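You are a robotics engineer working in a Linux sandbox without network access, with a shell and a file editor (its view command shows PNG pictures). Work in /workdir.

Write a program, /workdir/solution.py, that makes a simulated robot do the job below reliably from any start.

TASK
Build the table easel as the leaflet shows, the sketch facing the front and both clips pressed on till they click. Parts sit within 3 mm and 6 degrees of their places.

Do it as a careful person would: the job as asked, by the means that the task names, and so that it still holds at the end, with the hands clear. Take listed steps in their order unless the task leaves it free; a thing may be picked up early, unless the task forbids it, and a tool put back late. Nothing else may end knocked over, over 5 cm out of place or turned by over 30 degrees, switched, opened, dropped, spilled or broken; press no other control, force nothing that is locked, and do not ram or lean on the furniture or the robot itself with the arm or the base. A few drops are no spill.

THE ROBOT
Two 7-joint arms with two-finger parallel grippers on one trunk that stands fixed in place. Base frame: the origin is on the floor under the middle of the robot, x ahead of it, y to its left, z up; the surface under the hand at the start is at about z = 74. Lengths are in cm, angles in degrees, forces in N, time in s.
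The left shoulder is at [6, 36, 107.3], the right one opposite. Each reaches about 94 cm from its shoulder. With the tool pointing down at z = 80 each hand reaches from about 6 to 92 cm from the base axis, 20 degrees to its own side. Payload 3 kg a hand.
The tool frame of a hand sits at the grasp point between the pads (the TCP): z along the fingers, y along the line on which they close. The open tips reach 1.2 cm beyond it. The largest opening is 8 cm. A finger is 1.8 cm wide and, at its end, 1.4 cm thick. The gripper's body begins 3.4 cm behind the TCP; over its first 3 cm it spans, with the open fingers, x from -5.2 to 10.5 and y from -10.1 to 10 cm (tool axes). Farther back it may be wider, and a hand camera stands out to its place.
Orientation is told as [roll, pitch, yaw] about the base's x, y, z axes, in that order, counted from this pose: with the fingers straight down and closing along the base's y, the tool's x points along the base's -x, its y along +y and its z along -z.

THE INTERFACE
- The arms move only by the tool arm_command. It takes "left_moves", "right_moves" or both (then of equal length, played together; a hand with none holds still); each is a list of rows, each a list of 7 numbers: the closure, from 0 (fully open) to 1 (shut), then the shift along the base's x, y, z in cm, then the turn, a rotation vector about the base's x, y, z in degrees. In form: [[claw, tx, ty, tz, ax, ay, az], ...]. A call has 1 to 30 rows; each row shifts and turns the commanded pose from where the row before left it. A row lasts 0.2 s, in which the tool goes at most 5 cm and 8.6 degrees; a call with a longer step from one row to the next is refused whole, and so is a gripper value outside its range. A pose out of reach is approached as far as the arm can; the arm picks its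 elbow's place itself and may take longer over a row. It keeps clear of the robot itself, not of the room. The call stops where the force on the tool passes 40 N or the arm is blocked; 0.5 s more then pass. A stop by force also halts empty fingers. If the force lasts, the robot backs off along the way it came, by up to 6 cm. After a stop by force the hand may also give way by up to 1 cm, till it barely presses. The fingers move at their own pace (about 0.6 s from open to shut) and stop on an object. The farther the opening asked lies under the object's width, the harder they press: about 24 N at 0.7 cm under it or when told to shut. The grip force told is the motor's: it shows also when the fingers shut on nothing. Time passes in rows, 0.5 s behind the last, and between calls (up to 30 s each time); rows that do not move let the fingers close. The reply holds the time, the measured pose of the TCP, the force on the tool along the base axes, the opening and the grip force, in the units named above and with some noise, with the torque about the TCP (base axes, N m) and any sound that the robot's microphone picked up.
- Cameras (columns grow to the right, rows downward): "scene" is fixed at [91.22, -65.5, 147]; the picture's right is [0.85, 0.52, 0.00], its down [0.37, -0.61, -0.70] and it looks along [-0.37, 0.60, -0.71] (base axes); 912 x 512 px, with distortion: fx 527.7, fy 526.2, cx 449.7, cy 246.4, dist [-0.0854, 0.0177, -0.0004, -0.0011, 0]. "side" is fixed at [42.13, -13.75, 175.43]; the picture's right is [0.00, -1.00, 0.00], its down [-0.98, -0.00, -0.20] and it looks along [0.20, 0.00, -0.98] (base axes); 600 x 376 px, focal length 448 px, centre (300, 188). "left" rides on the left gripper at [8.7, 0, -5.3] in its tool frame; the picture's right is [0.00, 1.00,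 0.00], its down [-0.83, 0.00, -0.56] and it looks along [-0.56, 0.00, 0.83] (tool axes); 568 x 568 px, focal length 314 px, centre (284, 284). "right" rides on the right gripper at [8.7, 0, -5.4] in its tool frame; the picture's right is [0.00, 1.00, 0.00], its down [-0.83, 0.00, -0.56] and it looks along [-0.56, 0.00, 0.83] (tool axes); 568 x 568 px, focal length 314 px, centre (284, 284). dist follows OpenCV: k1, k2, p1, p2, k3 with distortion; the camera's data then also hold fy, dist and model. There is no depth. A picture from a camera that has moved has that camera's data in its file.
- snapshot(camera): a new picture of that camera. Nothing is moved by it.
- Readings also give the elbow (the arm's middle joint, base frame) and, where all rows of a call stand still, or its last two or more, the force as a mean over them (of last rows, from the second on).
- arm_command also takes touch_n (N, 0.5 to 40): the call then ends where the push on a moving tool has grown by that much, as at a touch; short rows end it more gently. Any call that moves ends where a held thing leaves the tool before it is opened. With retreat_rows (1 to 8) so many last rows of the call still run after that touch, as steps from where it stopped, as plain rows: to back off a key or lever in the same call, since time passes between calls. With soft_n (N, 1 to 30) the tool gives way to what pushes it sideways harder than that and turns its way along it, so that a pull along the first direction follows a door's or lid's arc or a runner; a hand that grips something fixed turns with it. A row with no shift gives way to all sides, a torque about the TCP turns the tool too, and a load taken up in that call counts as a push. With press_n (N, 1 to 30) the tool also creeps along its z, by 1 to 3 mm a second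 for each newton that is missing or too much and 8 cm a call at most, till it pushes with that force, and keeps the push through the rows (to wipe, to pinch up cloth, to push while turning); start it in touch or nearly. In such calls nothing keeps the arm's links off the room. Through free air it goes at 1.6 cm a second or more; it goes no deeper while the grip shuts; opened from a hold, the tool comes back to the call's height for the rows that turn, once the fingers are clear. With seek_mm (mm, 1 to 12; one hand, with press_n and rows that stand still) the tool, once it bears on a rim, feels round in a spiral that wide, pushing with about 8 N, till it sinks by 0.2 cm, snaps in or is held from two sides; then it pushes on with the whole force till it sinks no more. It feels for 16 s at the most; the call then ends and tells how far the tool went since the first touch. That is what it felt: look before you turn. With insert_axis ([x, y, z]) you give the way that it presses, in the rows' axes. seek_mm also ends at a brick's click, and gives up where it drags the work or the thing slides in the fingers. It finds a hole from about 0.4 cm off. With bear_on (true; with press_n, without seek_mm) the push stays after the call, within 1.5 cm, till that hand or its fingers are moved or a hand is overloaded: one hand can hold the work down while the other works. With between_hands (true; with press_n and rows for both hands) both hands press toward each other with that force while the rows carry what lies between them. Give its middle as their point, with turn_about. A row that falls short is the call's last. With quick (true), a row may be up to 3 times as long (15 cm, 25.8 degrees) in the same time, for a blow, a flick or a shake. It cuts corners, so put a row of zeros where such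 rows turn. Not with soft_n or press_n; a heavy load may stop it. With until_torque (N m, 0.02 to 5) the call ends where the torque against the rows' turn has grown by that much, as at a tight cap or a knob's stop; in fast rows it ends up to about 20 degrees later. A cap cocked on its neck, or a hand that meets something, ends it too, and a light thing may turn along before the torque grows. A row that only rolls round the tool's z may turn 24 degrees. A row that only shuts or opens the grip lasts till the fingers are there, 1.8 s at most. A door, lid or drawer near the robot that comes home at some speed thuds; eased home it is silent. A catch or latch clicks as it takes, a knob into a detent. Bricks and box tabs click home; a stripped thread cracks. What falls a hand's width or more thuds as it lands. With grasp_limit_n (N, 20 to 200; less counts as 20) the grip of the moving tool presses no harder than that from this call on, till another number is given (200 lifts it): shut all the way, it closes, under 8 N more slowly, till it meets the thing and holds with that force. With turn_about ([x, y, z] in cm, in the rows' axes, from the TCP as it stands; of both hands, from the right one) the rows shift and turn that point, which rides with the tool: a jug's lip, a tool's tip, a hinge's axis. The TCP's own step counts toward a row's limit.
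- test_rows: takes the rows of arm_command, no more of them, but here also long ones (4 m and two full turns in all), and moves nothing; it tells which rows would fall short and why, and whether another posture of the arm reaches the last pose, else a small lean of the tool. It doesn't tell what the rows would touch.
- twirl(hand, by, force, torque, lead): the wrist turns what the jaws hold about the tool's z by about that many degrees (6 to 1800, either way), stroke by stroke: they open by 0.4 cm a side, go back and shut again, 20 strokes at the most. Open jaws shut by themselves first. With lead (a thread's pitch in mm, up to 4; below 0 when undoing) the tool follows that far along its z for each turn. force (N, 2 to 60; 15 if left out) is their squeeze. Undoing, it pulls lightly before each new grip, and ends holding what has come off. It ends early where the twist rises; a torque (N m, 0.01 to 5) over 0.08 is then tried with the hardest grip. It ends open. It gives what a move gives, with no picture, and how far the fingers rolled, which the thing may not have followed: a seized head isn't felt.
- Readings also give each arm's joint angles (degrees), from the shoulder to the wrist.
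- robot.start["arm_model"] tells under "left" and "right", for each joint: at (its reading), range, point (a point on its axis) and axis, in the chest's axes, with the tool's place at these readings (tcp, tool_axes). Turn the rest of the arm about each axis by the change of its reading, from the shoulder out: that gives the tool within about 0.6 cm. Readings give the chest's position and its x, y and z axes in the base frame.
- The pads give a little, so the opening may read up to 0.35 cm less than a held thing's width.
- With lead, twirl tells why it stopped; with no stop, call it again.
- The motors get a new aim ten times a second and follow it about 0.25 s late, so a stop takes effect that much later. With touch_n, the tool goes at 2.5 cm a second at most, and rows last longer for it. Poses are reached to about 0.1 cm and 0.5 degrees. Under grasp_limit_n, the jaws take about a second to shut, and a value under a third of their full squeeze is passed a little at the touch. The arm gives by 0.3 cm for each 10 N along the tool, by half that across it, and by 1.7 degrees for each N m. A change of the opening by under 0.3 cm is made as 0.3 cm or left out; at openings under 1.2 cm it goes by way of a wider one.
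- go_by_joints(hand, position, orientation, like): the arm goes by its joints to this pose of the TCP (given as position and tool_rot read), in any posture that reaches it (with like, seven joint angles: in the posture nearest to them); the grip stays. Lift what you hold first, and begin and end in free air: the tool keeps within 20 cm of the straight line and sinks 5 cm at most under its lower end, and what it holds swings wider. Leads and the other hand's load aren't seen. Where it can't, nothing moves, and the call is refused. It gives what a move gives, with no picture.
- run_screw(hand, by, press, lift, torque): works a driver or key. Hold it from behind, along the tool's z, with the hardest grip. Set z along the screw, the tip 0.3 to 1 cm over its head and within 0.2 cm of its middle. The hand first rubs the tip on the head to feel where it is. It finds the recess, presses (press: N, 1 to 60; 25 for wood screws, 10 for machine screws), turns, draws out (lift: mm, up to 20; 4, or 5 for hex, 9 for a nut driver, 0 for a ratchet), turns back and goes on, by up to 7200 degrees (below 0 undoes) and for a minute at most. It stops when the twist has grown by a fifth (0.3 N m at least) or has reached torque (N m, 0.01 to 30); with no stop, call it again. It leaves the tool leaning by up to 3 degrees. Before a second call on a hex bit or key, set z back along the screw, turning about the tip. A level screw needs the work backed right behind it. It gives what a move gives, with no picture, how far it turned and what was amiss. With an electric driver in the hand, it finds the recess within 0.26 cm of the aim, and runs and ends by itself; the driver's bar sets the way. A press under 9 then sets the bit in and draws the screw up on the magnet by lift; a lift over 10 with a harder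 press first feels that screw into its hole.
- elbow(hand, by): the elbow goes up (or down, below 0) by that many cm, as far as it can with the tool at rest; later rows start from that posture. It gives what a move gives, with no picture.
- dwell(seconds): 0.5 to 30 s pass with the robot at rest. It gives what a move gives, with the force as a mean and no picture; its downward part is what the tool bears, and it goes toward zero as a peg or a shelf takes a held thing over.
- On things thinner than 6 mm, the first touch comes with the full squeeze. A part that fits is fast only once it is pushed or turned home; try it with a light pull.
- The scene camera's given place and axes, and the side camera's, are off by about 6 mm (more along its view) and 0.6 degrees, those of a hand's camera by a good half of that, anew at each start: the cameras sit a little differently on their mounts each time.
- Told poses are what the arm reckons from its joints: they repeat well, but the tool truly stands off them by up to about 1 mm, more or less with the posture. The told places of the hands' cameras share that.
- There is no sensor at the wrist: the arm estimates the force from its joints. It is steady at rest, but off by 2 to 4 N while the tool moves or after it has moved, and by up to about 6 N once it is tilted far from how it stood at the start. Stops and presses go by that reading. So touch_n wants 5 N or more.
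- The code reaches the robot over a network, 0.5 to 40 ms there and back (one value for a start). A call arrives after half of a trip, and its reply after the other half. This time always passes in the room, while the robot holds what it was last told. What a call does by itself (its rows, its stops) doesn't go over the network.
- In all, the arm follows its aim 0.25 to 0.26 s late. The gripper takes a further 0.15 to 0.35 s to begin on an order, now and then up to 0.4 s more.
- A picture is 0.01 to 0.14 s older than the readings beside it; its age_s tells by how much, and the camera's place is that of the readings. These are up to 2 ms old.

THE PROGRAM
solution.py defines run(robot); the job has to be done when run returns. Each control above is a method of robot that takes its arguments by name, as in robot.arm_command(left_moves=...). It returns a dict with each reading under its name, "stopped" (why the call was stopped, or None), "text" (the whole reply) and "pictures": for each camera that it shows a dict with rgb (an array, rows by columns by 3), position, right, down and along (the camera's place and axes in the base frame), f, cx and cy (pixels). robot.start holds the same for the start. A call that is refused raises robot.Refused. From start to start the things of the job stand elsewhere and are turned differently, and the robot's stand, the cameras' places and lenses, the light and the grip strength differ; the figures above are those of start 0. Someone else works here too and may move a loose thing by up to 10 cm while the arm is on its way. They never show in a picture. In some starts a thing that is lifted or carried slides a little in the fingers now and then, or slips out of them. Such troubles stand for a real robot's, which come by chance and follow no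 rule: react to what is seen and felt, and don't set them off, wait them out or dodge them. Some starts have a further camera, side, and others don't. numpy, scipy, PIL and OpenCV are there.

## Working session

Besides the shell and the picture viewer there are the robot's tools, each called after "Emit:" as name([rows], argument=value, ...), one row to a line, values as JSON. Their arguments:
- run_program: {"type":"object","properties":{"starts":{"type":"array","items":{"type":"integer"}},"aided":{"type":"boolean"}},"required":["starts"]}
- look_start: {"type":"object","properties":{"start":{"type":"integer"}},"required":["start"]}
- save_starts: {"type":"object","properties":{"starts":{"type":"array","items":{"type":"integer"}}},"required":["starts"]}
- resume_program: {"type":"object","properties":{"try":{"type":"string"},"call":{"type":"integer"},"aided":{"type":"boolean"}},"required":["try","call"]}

Start 0 reads:
t: 0.0
left_position: [55.51, 18.83, 100.71]
left_tool_rot: [0.0, 0.0, 0.1]
left_wrist_force: [0.0, 0.0, 0.0]
left_torque: [0.0, 0.0, 0.0]
left_finger_gap: 7.99
left_grip_force: 0.1
left_joint angles: [14.5, 0.3, 4.7, 128.2, 0.0, 51.4, 19.3]
left_elbow: [13.9, 33.29, 138.88]
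right_position: [46.75, -29.37, 102.75]
right_tool_rot: [0.0, 0.1, 0.1]
right_wrist_force: [0.0, 0.0, 0.0]
right_torque: [0.0, 0.0, 0.0]
right_finger_gap: 7.99
right_grip_force: 0.1
right_joint angles: [4.6, -20.4, 4.6, 147.0, 2.0, 53.5, 7.6]
right_elbow: [2.7, -35.6, 139.79]
chest position: [-0.01, 0.01, 107.3]
chest axes: [[1.0, 0.0004, 0.0], [-0.0004, 1.0, 0.0], [0.0, 0.0, 1.0]]
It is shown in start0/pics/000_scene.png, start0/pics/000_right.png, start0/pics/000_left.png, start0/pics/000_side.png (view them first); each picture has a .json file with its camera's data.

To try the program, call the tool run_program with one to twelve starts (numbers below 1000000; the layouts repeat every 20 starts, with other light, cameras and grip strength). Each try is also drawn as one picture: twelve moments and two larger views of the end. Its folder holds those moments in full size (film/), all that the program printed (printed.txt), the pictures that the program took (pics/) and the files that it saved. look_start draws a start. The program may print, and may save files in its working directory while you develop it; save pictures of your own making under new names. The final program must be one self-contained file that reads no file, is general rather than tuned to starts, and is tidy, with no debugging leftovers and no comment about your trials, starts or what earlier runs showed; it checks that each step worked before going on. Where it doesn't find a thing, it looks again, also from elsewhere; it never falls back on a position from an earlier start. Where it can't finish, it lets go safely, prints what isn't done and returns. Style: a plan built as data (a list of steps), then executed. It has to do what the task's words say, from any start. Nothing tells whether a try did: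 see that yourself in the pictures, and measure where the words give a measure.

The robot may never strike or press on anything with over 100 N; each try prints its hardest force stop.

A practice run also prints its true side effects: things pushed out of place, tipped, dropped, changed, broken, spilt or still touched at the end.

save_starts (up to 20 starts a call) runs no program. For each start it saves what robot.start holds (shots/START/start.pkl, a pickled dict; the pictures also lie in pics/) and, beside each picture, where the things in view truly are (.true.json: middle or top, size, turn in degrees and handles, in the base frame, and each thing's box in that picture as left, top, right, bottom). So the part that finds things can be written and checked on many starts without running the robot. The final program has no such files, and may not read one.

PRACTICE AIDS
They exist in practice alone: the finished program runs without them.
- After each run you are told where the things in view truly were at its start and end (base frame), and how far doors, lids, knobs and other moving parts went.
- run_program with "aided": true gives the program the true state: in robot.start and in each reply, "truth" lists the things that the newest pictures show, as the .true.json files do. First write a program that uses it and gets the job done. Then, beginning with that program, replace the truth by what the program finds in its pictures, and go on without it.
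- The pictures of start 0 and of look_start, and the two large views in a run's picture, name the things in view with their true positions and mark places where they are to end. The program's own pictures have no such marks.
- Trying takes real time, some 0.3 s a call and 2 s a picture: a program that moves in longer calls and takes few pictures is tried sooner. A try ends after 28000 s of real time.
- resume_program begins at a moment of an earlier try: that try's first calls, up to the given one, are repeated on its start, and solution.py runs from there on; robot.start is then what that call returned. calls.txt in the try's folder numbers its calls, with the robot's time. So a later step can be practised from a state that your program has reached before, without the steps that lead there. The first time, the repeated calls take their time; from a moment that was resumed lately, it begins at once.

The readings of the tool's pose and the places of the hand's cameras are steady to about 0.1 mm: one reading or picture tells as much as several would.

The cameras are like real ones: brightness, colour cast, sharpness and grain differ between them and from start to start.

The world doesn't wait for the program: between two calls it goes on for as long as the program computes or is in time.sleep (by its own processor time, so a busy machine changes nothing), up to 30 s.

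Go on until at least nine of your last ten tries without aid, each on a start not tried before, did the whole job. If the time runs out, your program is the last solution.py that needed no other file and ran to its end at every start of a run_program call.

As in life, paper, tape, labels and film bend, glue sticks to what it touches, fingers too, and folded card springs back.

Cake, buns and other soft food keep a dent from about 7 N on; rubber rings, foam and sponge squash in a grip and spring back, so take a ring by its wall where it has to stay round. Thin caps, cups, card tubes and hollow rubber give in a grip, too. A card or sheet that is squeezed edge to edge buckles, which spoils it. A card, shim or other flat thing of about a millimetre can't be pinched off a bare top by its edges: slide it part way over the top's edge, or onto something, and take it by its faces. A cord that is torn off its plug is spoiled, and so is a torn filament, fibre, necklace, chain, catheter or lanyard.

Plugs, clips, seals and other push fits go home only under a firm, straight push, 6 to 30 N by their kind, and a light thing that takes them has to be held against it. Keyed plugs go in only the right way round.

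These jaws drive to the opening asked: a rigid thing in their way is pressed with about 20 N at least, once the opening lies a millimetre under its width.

```bash
cd /workdir; ls -laR . | head -100; nproc; free -g; python3 -V; python3 -c "import numpy, scipy, cv2, PIL; print(numpy.__version__, scipy.__version__, cv2.__version__, PIL.__version__)"
```

```text
.:
total 16
drwxr-xr-x  4 agent agent 4096 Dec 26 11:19 .
drwxr-xr-x 22 root  root  4096 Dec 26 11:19 ..
drwxr-xr-x  2 agent agent 4096 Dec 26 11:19 pics
drwxr-xr-x  3 agent agent 4096 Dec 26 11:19 start0

./pics:
total 8
drwxr-xr-x 2 agent agent 4096 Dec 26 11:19 .
drwxr-xr-x 4 agent agent 4096 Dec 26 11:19 ..

./start0:
total 12
drwxr-xr-x 3 agent agent 4096 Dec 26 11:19 .
drwxr-xr-x 4 agent agent 4096 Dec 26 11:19 ..
drwxr-xr-x 2 agent agent 4096 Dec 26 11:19 pics

./start0/pics:
total 1964
drwxr-xr-x 2 agent agent   4096 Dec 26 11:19 .
drwxr-xr-x 3 agent agent   4096 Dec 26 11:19 ..
-rw-r--r-- 1 agent agent    192 Jan  1  1970 000_left.json
-rw-r--r-- 1 agent agent 382238 Jan  1  1970 000_left.png
-rw-r--r-- 1 agent agent    193 Jan  1  1970 000_right.json
-rw-r--r-- 1 agent agent 482203 Jan  1  1970 000_right.png
-rw-r--r-- 1 agent agent    272 Jan  1  1970 000_scene.json
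-rw-r--r-- 1 agent agent 705085 Jan  1  1970 000_scene.png
-rw-r--r-- 1 agent agent    194 Jan  1  1970 000_side.json
-rw-r--r-- 1 agent agent 405513 Jan  1  1970 000_side.png
2
               total        used        free      shared  buff/cache   available
Mem:               3           0           3           0           0           3
Swap:              0           0           0
Python 3.13.15
2.3.5 1.16.1 4.12.0 12.3.0
```

View /workdir/start0/pics/000_scene.png

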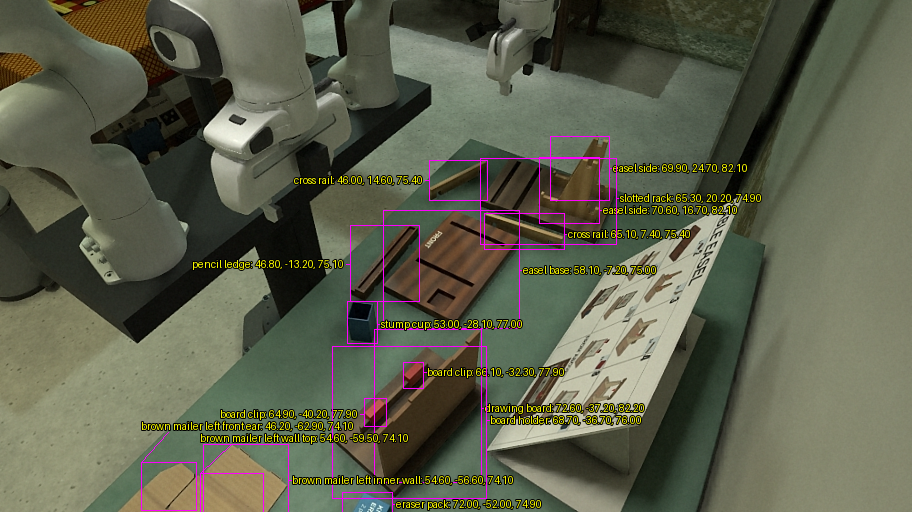

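View /workdir/start0/pics/000_right.png

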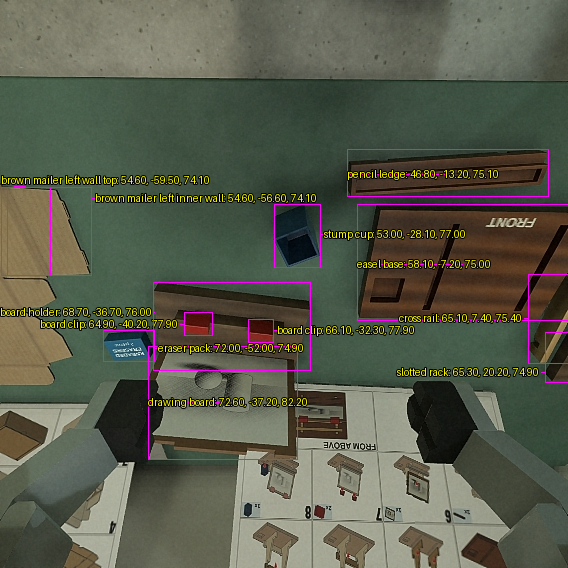

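View /workdir/start0/pics/000_left.png

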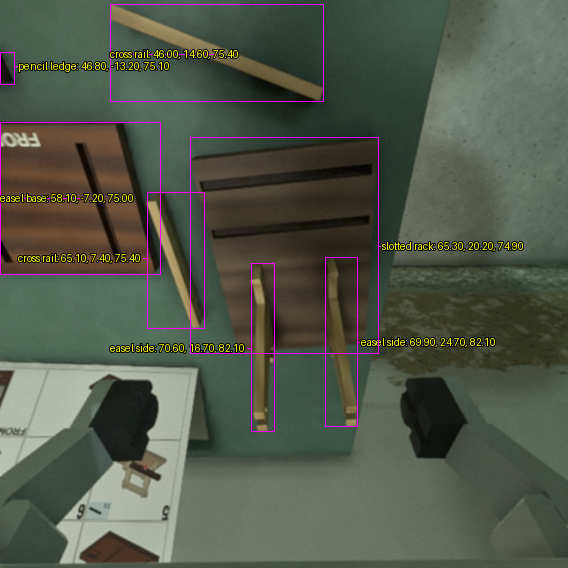

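View /workdir/start0/pics/000_side.png

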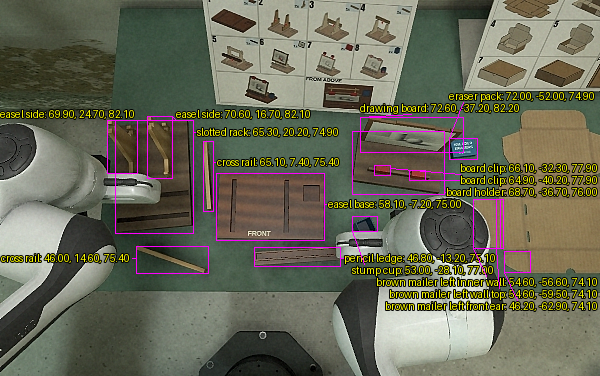

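Emit:
save_starts(starts=[0,1,2,3,4,5,6,7,8,9,10,11,12,13,14,15,16,17,18,19])

```text
shots/0: start.pkl, pics/000_scene.true.json, pics/000_right.true.json, pics/000_left.true.json, pics/000_side.true.json
shots/1: start.pkl, pics/000_scene.true.json, pics/000_right.true.json, pics/000_left.true.json, pics/000_side.true.json
shots/2: start.pkl, pics/000_scene.true.json, pics/000_right.true.json, pics/000_left.true.json, pics/000_side.true.json
shots/3: start.pkl, pics/000_scene.true.json, pics/000_right.true.json, pics/000_left.true.json, pics/000_side.true.json
shots/4: start.pkl, pics/000_scene.true.json, pics/000_right.true.json, pics/000_left.true.json, pics/000_side.true.json
shots/5: start.pkl, pics/000_scene.true.json, pics/000_right.true.json, pics/000_left.true.json, pics/000_side.true.json
shots/6: start.pkl, pics/000_scene.true.json, pics/000_right.true.json, pics/000_left.true.json, pics/000_side.true.json
shots/7: start.pkl, pics/000_scene.true.json, pics/000_right.true.json, pics/000_left.true.json, pics/000_side.true.json
shots/8: start.pkl, pics/000_scene.true.json, pics/000_right.true.json, pics/000_left.true.json, pics/000_side.true.json
shots/9: start.pkl, pics/000_scene.true.json, pics/000_right.true.json, pics/000_left.true.json, pics/000_side.true.json
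shots/10: start.pkl, pics/000_scene.true.json, pics/000_right.true.json, pics/000_left.true.json, pics/000_side.true.json
shots/11: start.pkl, pics/000_scene.true.json, pics/000_right.true.json, pics/000_left.true.json, pics/000_side.true.json
shots/12: start.pkl, pics/000_scene.true.json, pics/000_right.true.json, pics/000_left.true.json, pics/000_side.true.json
shots/13: start.pkl, pics/000_scene.true.json, pics/000_right.true.json, pics/000_left.true.json, pics/000_side.true.json
shots/14: start.pkl, pics/000_scene.true.json, pics/000_right.true.json, pics/000_left.true.json, pics/000_side.true.json
shots/15: start.pkl, pics/000_scene.true.json, pics/000_right.true.json, pics/000_left.true.json, pics/000_side.true.json
shots/16: start.pkl, pics/000_scene.true.json, pics/000_right.true.json, pics/000_left.true.json, pics/000_side.true.json
shots/17: start.pkl, pics/000_scene.true.json, pics/000_right.true.json, pics/000_left.true.json, pics/000_side.true.json
shots/18: start.pkl, pics/000_scene.true.json, pics/000_right.true.json, pics/000_left.true.json, pics/000_side.true.json
shots/19: start.pkl, pics/000_scene.true.json, pics/000_right.true.json, pics/000_left.true.json, pics/000_side.true.json
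```

```bash
cd /workdir; cat start0/pics/*.json
```

```text
{"position": [46.85, 18.81, 106.08], "right": [-0.002, 1.0, 0.0004], "down": [0.8262, 0.0013, 0.5634], "along": [0.5634, 0.0014, -0.8262], "f": 314.4, "cx": 284.0, "cy": 284.0, "age_s": 0.042}{"position": [38.13, -29.41, 108.2], "right": [-0.0015, 1.0, 0.0004], "down": [0.8274, 0.0009, 0.5616], "along": [0.5616, 0.0011, -0.8274], "f": 314.4, "cx": 284.0, "cy": 284.0, "age_s": 0.034}{"position": [91.22, -65.5, 147.0], "right": [0.8526, 0.5226, 0.0], "down": [0.3737, -0.6096, -0.6991], "along": [-0.3654, 0.596, -0.715], "f": 527.7, "cx": 449.7, "cy": 246.4, "fy": 526.2, "dist": [-0.0854, 0.0177, -0.0004, -0.0011, 0], "model": "radial", "age_s": 0.027}{"position": [42.13, -13.75, 175.43], "right": [0.0003, -1.0, 0.0], "down": [-0.9804, -0.0003, -0.1971], "along": [0.1971, 0.0001, -0.9804], "f": 447.5, "cx": 300.0, "cy": 188.0, "age_s": 0.043}
```

```bash
cd /workdir; ls -R shots/0; for c in scene side left right; do echo == $c; cat shots/0/pics/000_$c.true.json; echo; done; python3 -c "
import pickle
s=pickle.load(open('shots/0/start.pkl','rb'))
for k,v in s.items():
    if k=='pictures':
        for c,p in v.items():
            print(c,{kk:(vv.shape if hasattr(vv,'shape') and vv.size>10 else vv) for kk,vv in p.items()})
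    else: print(k,':',v)
"
```

```text
shots/0:
pics
start.pkl

shots/0/pics:
000_left.json
000_left.png
000_left.true.json
000_right.json
000_right.png
000_right.true.json
000_scene.json
000_scene.png
000_scene.true.json
000_side.json
000_side.png
000_side.true.json
== scene
{"time_s": 0.0, "things": [{"name": "easel base", "centre": [58.1, -7.2, 75.0], "size": [24.0, 15.0, 2.0], "yaw": -90.0, "tilt": 0, "foot_top_z": [74.0, 76.0], "box": [383, 210, 519, 328]}, {"name": "easel side", "centre": [69.9, 24.7, 82.1], "size": [0.9, 12.0, 15.0], "yaw": -85.0, "tilt": 0, "foot_top_z": [74.6, 89.6], "box": [550, 136, 609, 200]}, {"name": "easel side", "centre": [70.6, 16.7, 82.1], "size": [0.9, 12.0, 15.0], "yaw": -85.0, "tilt": 0, "foot_top_z": [74.6, 89.6], "box": [539, 157, 599, 223]}, {"name": "cross rail", "centre": [46.0, 14.6, 75.4], "size": [16.0, 0.9, 2.8], "yaw": -108.0, "tilt": 0, "foot_top_z": [74.0, 76.8], "box": [429, 160, 487, 200]}, {"name": "cross rail", "centre": [65.1, 7.4, 75.4], "size": [16.0, 0.9, 2.8], "yaw": 6.0, "tilt": 0, "foot_top_z": [74.0, 76.8], "box": [484, 213, 564, 249]}, {"name": "pencil ledge", "centre": [46.8, -13.2, 75.1], "size": [19.0, 2.9, 2.3], "yaw": 94.0, "tilt": 0, "foot_top_z": [74.0, 76.3], "box": [350, 225, 419, 301]}, {"name": "drawing board", "centre": [72.6, -37.2, 82.2], "size": [19.0, 0.6, 15.5], "yaw": -98.0, "tilt": 0, "foot_top_z": [74.5, 90.0], "box": [374, 329, 481, 482]}, {"name": "stump cup", "centre": [53.0, -28.1, 77.0], "size": [3.6, 3.6, 6.0], "yaw": 114.0, "tilt": 0, "foot_top_z": [74.0, 80.0], "box": [347, 301, 377, 343]}, {"name": "board clip", "centre": [66.1, -32.3, 77.9], "size": [3.0, 1.3, 2.6], "yaw": -98.0, "tilt": 0, "foot_top_z": [76.6, 79.2], "box": [403, 362, 423, 388]}, {"name": "board clip", "centre":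 [64.9, -40.2, 77.9], "size": [3.0, 1.3, 2.6], "yaw": -98.0, "tilt": 0, "foot_top_z": [76.6, 79.2], "box": [364, 398, 386, 426]}, {"name": "slotted rack", "centre": [65.3, 20.2, 74.9], "size": [17.0, 25.0, 1.8], "yaw": -85.0, "tilt": 0, "foot_top_z": [74.0, 75.8], "box": [480, 158, 616, 244]}, {"name": "board holder", "centre": [68.7, -36.7, 76.0], "size": [20.0, 12.0, 4.0], "yaw": -98.0, "tilt": 0, "foot_top_z": [74.0, 78.0], "box": [332, 346, 486, 498]}, {"name": "brown mailer left inner wall", "centre": [54.6, -56.6, 74.1], "handles": [[54.6, -54.7, 74.1]], "moves": "turns", "axis": [1.0, 0.0, 0.0], "pivot": [54.6, -59.2, 74.1], "now": 0.0, "shut_open": [90.0, 0.0], "box": [203, 444, 288, 520]}, {"name": "brown mailer left wall top", "centre": [54.6, -59.5, 74.1], "moves": "turns", "axis": [1.0, 0.0, 0.0], "pivot": [54.6, -59.8, 74.1], "now": 0.0, "shut_open": [90.0, 0.0], "box": [200, 473, 263, 523]}, {"name": "eraser pack", "centre": [72.0, -52.0, 74.9], "size": [5.6, 4.0, 1.8], "yaw": -83.0, "tilt": 0, "foot_top_z": [74.0, 75.8], "box": [342, 492, 392, 531]}, {"name": "brown mailer left front ear", "centre": [46.2, -62.9, 74.1], "handles": [[46.5, -60.8, 74.1]], "moves": "turns", "axis": [1.0, 0.0, 0.0], "pivot": [46.0, -65.5, 74.1], "now": -0.0, "shut_open": [90.0, 0.0], "box": [141, 462, 196, 510]}]}
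== side
{"time_s": 0.0, "things": [{"name": "easel base", "centre": [58.1, -7.2, 75.0], "size": [24.0, 15.0, 2.0], "yaw": -90.0, "tilt": 0, "foot_top_z": [74.0, 76.0], "box": [216, 173, 324, 240]}, {"name": "easel side", "centre": [69.9, 24.7, 82.1], "size": [0.9, 12.0, 15.0], "yaw": -85.0, "tilt": 0, "foot_top_z": [74.6, 89.6], "box": [107, 120, 137, 173]}, {"name": "easel side", "centre": [70.6, 16.7, 82.1], "size": [0.9, 12.0, 15.0], "yaw": -85.0, "tilt": 0, "foot_top_z": [74.6, 89.6], "box": [147, 116, 172, 178]}, {"name": "cross rail", "centre": [46.0, 14.6, 75.4], "size": [16.0, 0.9, 2.8], "yaw": -108.0, "tilt": 0, "foot_top_z": [74.0, 76.8], "box": [136, 246, 208, 273]}, {"name": "cross rail", "centre": [65.1, 7.4, 75.4], "size": [16.0, 0.9, 2.8], "yaw": 6.0, "tilt": 0, "foot_top_z": [74.0, 76.8], "box": [203, 141, 213, 211]}, {"name": "pencil ledge", "centre": [46.8, -13.2, 75.1], "size": [19.0, 2.9, 2.3], "yaw": 94.0, "tilt": 0, "foot_top_z": [74.0, 76.3], "box": [254, 247, 340, 266]}, {"name": "drawing board", "centre": [72.6, -37.2, 82.2], "size": [19.0, 0.6, 15.5], "yaw": -98.0, "tilt": 0, "foot_top_z": [74.5, 90.0], "box": [360, 117, 463, 152]}, {"name": "stump cup", "centre": [53.0, -28.1, 77.0], "size": [3.6, 3.6, 6.0], "yaw": 114.0, "tilt": 0, "foot_top_z": [74.0, 80.0], "box": [352, 216, 377, 231]}, {"name": "board clip", "centre": [66.1, -32.3, 77.9], "size": [3.0, 1.3, 2.6], "yaw": -98.0, "tilt": 0, "foot_top_z": [76.6, 79.2], "box": [374, 165, 390, 175]}, {"name": "board clip", "centre": [64.9, -40.2, 77.9], "size": [3.0, 1.3, 2.6], "yaw": -98.0, "tilt": 0, "foot_top_z": [76.6, 79.2], "box": [409, 170, 425, 180]}, {"name": "slotted rack", "centre": [65.3, 20.2, 74.9], "size": [17.0, 25.0, 1.8], "yaw": -85.0, "tilt": 0, "foot_top_z": [74.0, 75.8], "box":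 [115, 120, 193, 233]}, {"name": "board holder", "centre": [68.7, -36.7, 76.0], "size": [20.0, 12.0, 4.0], "yaw": -98.0, "tilt": 0, "foot_top_z": [74.0, 78.0], "box": [352, 131, 444, 194]}, {"name": "brown mailer left inner wall", "centre": [54.6, -56.6, 74.1], "handles": [[54.6, -54.7, 74.1]], "moves": "turns", "axis": [1.0, 0.0, 0.0], "pivot": [54.6, -59.2, 74.1], "now": 0.0, "shut_open": [90.0, 0.0], "box": [473, 199, 500, 248]}, {"name": "brown mailer left wall top", "centre": [54.6, -59.5, 74.1], "moves": "turns", "axis": [1.0, 0.0, 0.0], "pivot": [54.6, -59.8, 74.1], "now": 0.0, "shut_open": [90.0, 0.0], "box": [496, 199, 503, 248]}, {"name": "eraser pack", "centre": [72.0, -52.0, 74.9], "size": [5.6, 4.0, 1.8], "yaw": -83.0, "tilt": 0, "foot_top_z": [74.0, 75.8], "box": [449, 138, 477, 159]}, {"name": "brown mailer left front ear", "centre": [46.2, -62.9, 74.1], "handles": [[46.5, -60.8, 74.1]], "moves": "turns", "axis": [1.0, 0.0, 0.0], "pivot": [46.0, -65.5, 74.1], "now": -0.0, "shut_open": [90.0, 0.0], "box": [504, 251, 530, 272]}]}
== left
{"time_s": 0.0, "things": [{"name": "easel base", "centre": [58.1, -7.2, 75.0], "size": [24.0, 15.0, 2.0], "yaw": -90.0, "tilt": 0, "foot_top_z": [74.0, 76.0], "box": [0, 122, 160, 274]}, {"name": "easel side", "centre": [69.9, 24.7, 82.1], "size": [0.9, 12.0, 15.0], "yaw": -85.0, "tilt": 0, "foot_top_z": [74.6, 89.6], "box": [325, 257, 357, 426]}, {"name": "easel side", "centre": [70.6, 16.7, 82.1], "size": [0.9, 12.0, 15.0], "yaw": -85.0, "tilt": 0, "foot_top_z": [74.6, 89.6], "box": [251, 263, 274, 431]}, {"name": "cross rail", "centre": [46.0, 14.6, 75.4], "size": [16.0, 0.9, 2.8], "yaw": -108.0, "tilt": 0, "foot_top_z": [74.0, 76.8], "box": [110, 4, 323, 101]}, {"name": "cross rail", "centre": [65.1, 7.4, 75.4], "size":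 [16.0, 0.9, 2.8], "yaw": 6.0, "tilt": 0, "foot_top_z": [74.0, 76.8], "box": [147, 192, 204, 328]}, {"name": "pencil ledge", "centre": [46.8, -13.2, 75.1], "size": [19.0, 2.9, 2.3], "yaw": 94.0, "tilt": 0, "foot_top_z": [74.0, 76.3], "box": [0, 52, 14, 84]}, {"name": "drawing board", "centre": [72.6, -37.2, 82.2], "size": [19.0, 0.6, 15.5], "yaw": -98.0, "tilt": 0, "foot_top_z": [74.5, 90.0]}, {"name": "stump cup", "centre": [53.0, -28.1, 77.0], "size": [3.6, 3.6, 6.0], "yaw": 114.0, "tilt": 0, "foot_top_z": [74.0, 80.0]}, {"name": "board clip", "centre": [66.1, -32.3, 77.9], "size": [3.0, 1.3, 2.6], "yaw": -98.0, "tilt": 0, "foot_top_z": [76.6, 79.2]}, {"name": "board clip", "centre": [64.9, -40.2, 77.9], "size": [3.0, 1.3, 2.6], "yaw": -98.0, "tilt": 0, "foot_top_z": [76.6, 79.2]}, {"name": "slotted rack", "centre": [65.3, 20.2, 74.9], "size": [17.0, 25.0, 1.8], "yaw": -85.0, "tilt": 0, "foot_top_z": [74.0, 75.8], "box": [190, 137, 378, 353]}, {"name": "board holder", "centre": [68.7, -36.7, 76.0], "size": [20.0, 12.0, 4.0], "yaw": -98.0, "tilt": 0, "foot_top_z": [74.0, 78.0]}, {"name": "brown mailer left inner wall", "centre": [54.6, -56.6, 74.1], "handles": [[54.6, -54.7, 74.1]], "moves": "turns", "axis": [1.0, 0.0, 0.0], "pivot": [54.6, -59.2, 74.1], "now": 0.0, "shut_open": [90.0, 0.0]}, {"name": "brown mailer left wall top", "centre": [54.6, -59.5, 74.1], "moves": "turns", "axis": [1.0, 0.0, 0.0], "pivot": [54.6, -59.8, 74.1], "now": 0.0, "shut_open": [90.0, 0.0]}, {"name": "eraser pack", "centre": [72.0, -52.0, 74.9], "size": [5.6, 4.0, 1.8], "yaw": -83.0, "tilt": 0, "foot_top_z": [74.0, 75.8]}, {"name": "brown mailer left front ear", "centre": [46.2, -62.9, 74.1], "handles": [[46.5, -60.8, 74.1]], "moves": "turns", "axis": [1.0, 0.0, 0.0], "pivot": [46.0, -65.5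, 74.1], "now": -0.0, "shut_open": [90.0, 0.0]}]}
== right
{"time_s": 0.0, "things": [{"name": "easel base", "centre": [58.1, -7.2, 75.0], "size": [24.0, 15.0, 2.0], "yaw": -90.0, "tilt": 0, "foot_top_z": [74.0, 76.0], "box": [357, 204, 568, 320]}, {"name": "easel side", "centre": [69.9, 24.7, 82.1], "size": [0.9, 12.0, 15.0], "yaw": -85.0, "tilt": 0, "foot_top_z": [74.6, 89.6]}, {"name": "easel side", "centre": [70.6, 16.7, 82.1], "size": [0.9, 12.0, 15.0], "yaw": -85.0, "tilt": 0, "foot_top_z": [74.6, 89.6]}, {"name": "cross rail", "centre": [46.0, 14.6, 75.4], "size": [16.0, 0.9, 2.8], "yaw": -108.0, "tilt": 0, "foot_top_z": [74.0, 76.8]}, {"name": "cross rail", "centre": [65.1, 7.4, 75.4], "size": [16.0, 0.9, 2.8], "yaw": 6.0, "tilt": 0, "foot_top_z": [74.0, 76.8], "box": [528, 274, 568, 363]}, {"name": "pencil ledge", "centre": [46.8, -13.2, 75.1], "size": [19.0, 2.9, 2.3], "yaw": 94.0, "tilt": 0, "foot_top_z": [74.0, 76.3], "box": [347, 149, 548, 196]}, {"name": "drawing board", "centre": [72.6, -37.2, 82.2], "size": [19.0, 0.6, 15.5], "yaw": -98.0, "tilt": 0, "foot_top_z": [74.5, 90.0], "box": [148, 346, 297, 459]}, {"name": "stump cup", "centre": [53.0, -28.1, 77.0], "size": [3.6, 3.6, 6.0], "yaw": 114.0, "tilt": 0, "foot_top_z": [74.0, 80.0], "box": [274, 204, 320, 267]}, {"name": "board clip", "centre": [66.1, -32.3, 77.9], "size": [3.0, 1.3, 2.6], "yaw": -98.0, "tilt": 0, "foot_top_z": [76.6, 79.2], "box": [248, 319, 273, 342]}, {"name": "board clip", "centre": [64.9, -40.2, 77.9], "size": [3.0, 1.3, 2.6], "yaw": -98.0, "tilt": 0, "foot_top_z": [76.6, 79.2], "box": [184, 312, 212, 335]}, {"name": "slotted rack", "centre": [65.3, 20.2, 74.9], "size": [17.0, 25.0, 1.8], "yaw": -85.0, "tilt": 0, "foot_top_z": [74.0, 75.8], "box": [545, 332, 568, 382]}, {"name": "board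 holder", "centre": [68.7, -36.7, 76.0], "size": [20.0, 12.0, 4.0], "yaw": -98.0, "tilt": 0, "foot_top_z": [74.0, 78.0], "box": [153, 282, 310, 370]}, {"name": "brown mailer left inner wall", "centre": [54.6, -56.6, 74.1], "handles": [[54.6, -54.7, 74.1]], "moves": "turns", "axis": [1.0, 0.0, 0.0], "pivot": [54.6, -59.2, 74.1], "now": 0.0, "shut_open": [90.0, 0.0], "box": [7, 187, 91, 275]}, {"name": "brown mailer left wall top", "centre": [54.6, -59.5, 74.1], "moves": "turns", "axis": [1.0, 0.0, 0.0], "pivot": [54.6, -59.8, 74.1], "now": 0.0, "shut_open": [90.0, 0.0], "box": [1, 187, 50, 275]}, {"name": "eraser pack", "centre": [72.0, -52.0, 74.9], "size": [5.6, 4.0, 1.8], "yaw": -83.0, "tilt": 0, "foot_top_z": [74.0, 75.8], "box": [103, 330, 154, 361]}, {"name": "brown mailer left front ear", "centre": [46.2, -62.9, 74.1], "handles": [[46.5, -60.8, 74.1]], "moves": "turns", "axis": [1.0, 0.0, 0.0], "pivot": [46.0, -65.5, 74.1], "now": -0.0, "shut_open": [90.0, 0.0]}]}
stopped : None
text : t: 0.0
left_position: [55.51, 18.83, 100.71]
left_tool_rot: [0.0, 0.0, 0.1]
left_wrist_force: [0.0, 0.0, 0.0]
left_torque: [0.0, 0.0, 0.0]
left_finger_gap: 7.99
left_grip_force: 0.1
left_joint angles: [14.5, 0.3, 4.7, 128.2, 0.0, 51.4, 19.3]
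left_elbow: [13.9, 33.29, 138.88]
right_position: [46.75, -29.37, 102.75]
right_tool_rot: [0.0, 0.1, 0.1]
right_wrist_force: [0.0, 0.0, 0.0]
right_torque: [0.0, 0.0, 0.0]
right_finger_gap: 7.99
right_grip_force: 0.1
right_joint angles: [4.6, -20.4, 4.6, 147.0, 2.0, 53.5, 7.6]
right_elbow: [2.7, -35.6, 139.79]
chest position: [-0.01, 0.01, 107.3]
chest axes: [[1.0, 0.0004, 0.0], [-0.0004, 1.0, 0.0], [0.0, 0.0, 1.0]]
t : 0.0
left_position : [55.51, 18.83, 100.71]
left_tool_rot : [0.0, 0.0, 0.1]
left_wrist_force : [0.0, 0.0, 0.0]
left_torque : [0.0, 0.0, 0.0]
left_finger_gap : 7.99
left_grip_force : 0.1
left_joint angles : [14.5, 0.3, 4.7, 128.2, 0.0, 51.4, 19.3]
left_elbow : [13.9, 33.29, 138.88]
right_position : [46.75, -29.37, 102.75]
right_tool_rot : [0.0, 0.1, 0.1]
right_wrist_force : [0.0, 0.0, 0.0]
right_torque : [0.0, 0.0, 0.0]
right_finger_gap : 7.99
right_grip_force : 0.1
right_joint angles : [4.6, -20.4, 4.6, 147.0, 2.0, 53.5, 7.6]
right_elbow : [2.7, -35.6, 139.79]
chest position : [-0.01, 0.01, 107.3]
chest axes : [[1.0, 0.0004, 0.0], [-0.0004, 1.0, 0.0], [0.0, 0.0, 1.0]]
scene {'position': array([ 91.22, -65.5 , 147.  ]), 'right': array([0.8526, 0.5226, 0.    ]), 'down': array([ 0.3737, -0.6096, -0.6991]), 'along': array([-0.3654,  0.596 , -0.715 ]), 'f': 527.7, 'cx': 449.7, 'cy': 246.4, 'fy': 526.2, 'dist': array([-0.0854,  0.0177, -0.0004, -0.0011,  0.    ]), 'model': 'radial', 'age_s': 0.027, 'rgb': (512, 912, 3)}
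right {'position': array([ 38.13, -29.41, 108.2 ]), 'right': array([-1.5e-03,  1.0e+00,  4.0e-04]), 'down': array([0.8274, 0.0009, 0.5616]), 'along': array([ 0.5616,  0.0011, -0.8274]), 'f': 314.4, 'cx': 284.0, 'cy': 284.0, 'age_s': 0.034, 'rgb': (568, 568, 3)}
left {'position': array([ 46.85,  18.81, 106.08]), 'right': array([-2.e-03,  1.e+00,  4.e-04]), 'down': array([0.8262, 0.0013, 0.5634]), 'along': array([ 0.5634,  0.0014, -0.8262]), 'f': 314.4, 'cx': 284.0, 'cy': 284.0, 'age_s': 0.042, 'rgb': (568, 568, 3)}
side {'position': array([ 42.13, -13.75, 175.43]), 'right': array([ 3.e-04, -1.e+00,  0.e+00]), 'down': array([-9.804e-01, -3.000e-04, -1.971e-01]), 'along': array([ 1.971e-01,  1.000e-04, -9.804e-01]), 'f': 447.5, 'cx': 300.0, 'cy': 188.0, 'age_s': 0.043, 'rgb': (376, 600, 3)}
arm_model : {'left': {'at': [14.47, 0.28, 4.66, 128.24, 0.0, 51.42, 19.26], 'range': [[-164.0, 164.0], [-99.0, 99.0], [-164.0, 164.0], [6.0, 174.0], [-164.0, 164.0], [-33.0, 179.0], [-209.0, 119.0]], 'point': [[6.0, 36.0, 0.0], [6.0, 36.0, 0.0], [6.15, 35.96, 31.6], [13.95, 33.26, 31.56], [47.18, 21.72, 14.1], [47.18, 21.72, 14.1], [55.5, 18.83, 3.41]], 'axis': [[0.0, 0.0, -1.0], [0.2499, 0.9683, 0.0], [-0.0048, 0.0012, -1.0], [0.3278, 0.9448, -0.0004], [-0.7391, 0.2567, 0.6228], [0.3278, 0.9447, -0.0004], [-0.0008, 0.0007, 1.0]], 'slides': [False, False, False, False, False, False, False], 'tcp': [55.51, 18.82, -6.59], 'tool_axes': [[-1.0, -0.0021, -0.0008], [-0.0021, 1.0, -0.0007], [0.0008, -0.0007, -1.0]]}, 'right': {'at': [4.57, -20.37, 4.57, 146.96, 1.97, 53.46, 7.58], 'range': [[-164.0, 164.0], [-99.0, 99.0], [-164.0, 164.0], [6.0, 174.0], [-164.0, 164.0], [-33.0, 179.0], [-209.0, 119.0]], 'point': [[6.0, -36.0, 0.0], [6.0, -36.0, 0.0], [-4.96, -36.88, 29.62], [2.67, -35.61, 32.49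], [38.04, -30.56, 16.19], [38.04, -30.56, 16.19], [46.75, -29.39, 5.47]], 'axis': [[0.0, 0.0, 1.0], [-0.0796, 0.9968, 0.0], [-0.3469, -0.0277, 0.9375], [-0.1538, 0.9877, -0.0277], [0.7952, 0.1071, -0.5968], [-0.1335, 0.991, -0.0002], [-0.0017, -0.0004, -1.0]], 'slides': [False, False, False, False, False, False, False], 'tcp': [46.73, -29.39, -4.53], 'tool_axes': [[-1.0, -0.0017, 0.0017], [-0.0017, 1.0, -0.0004], [-0.0017, -0.0004, -1.0]]}}
```

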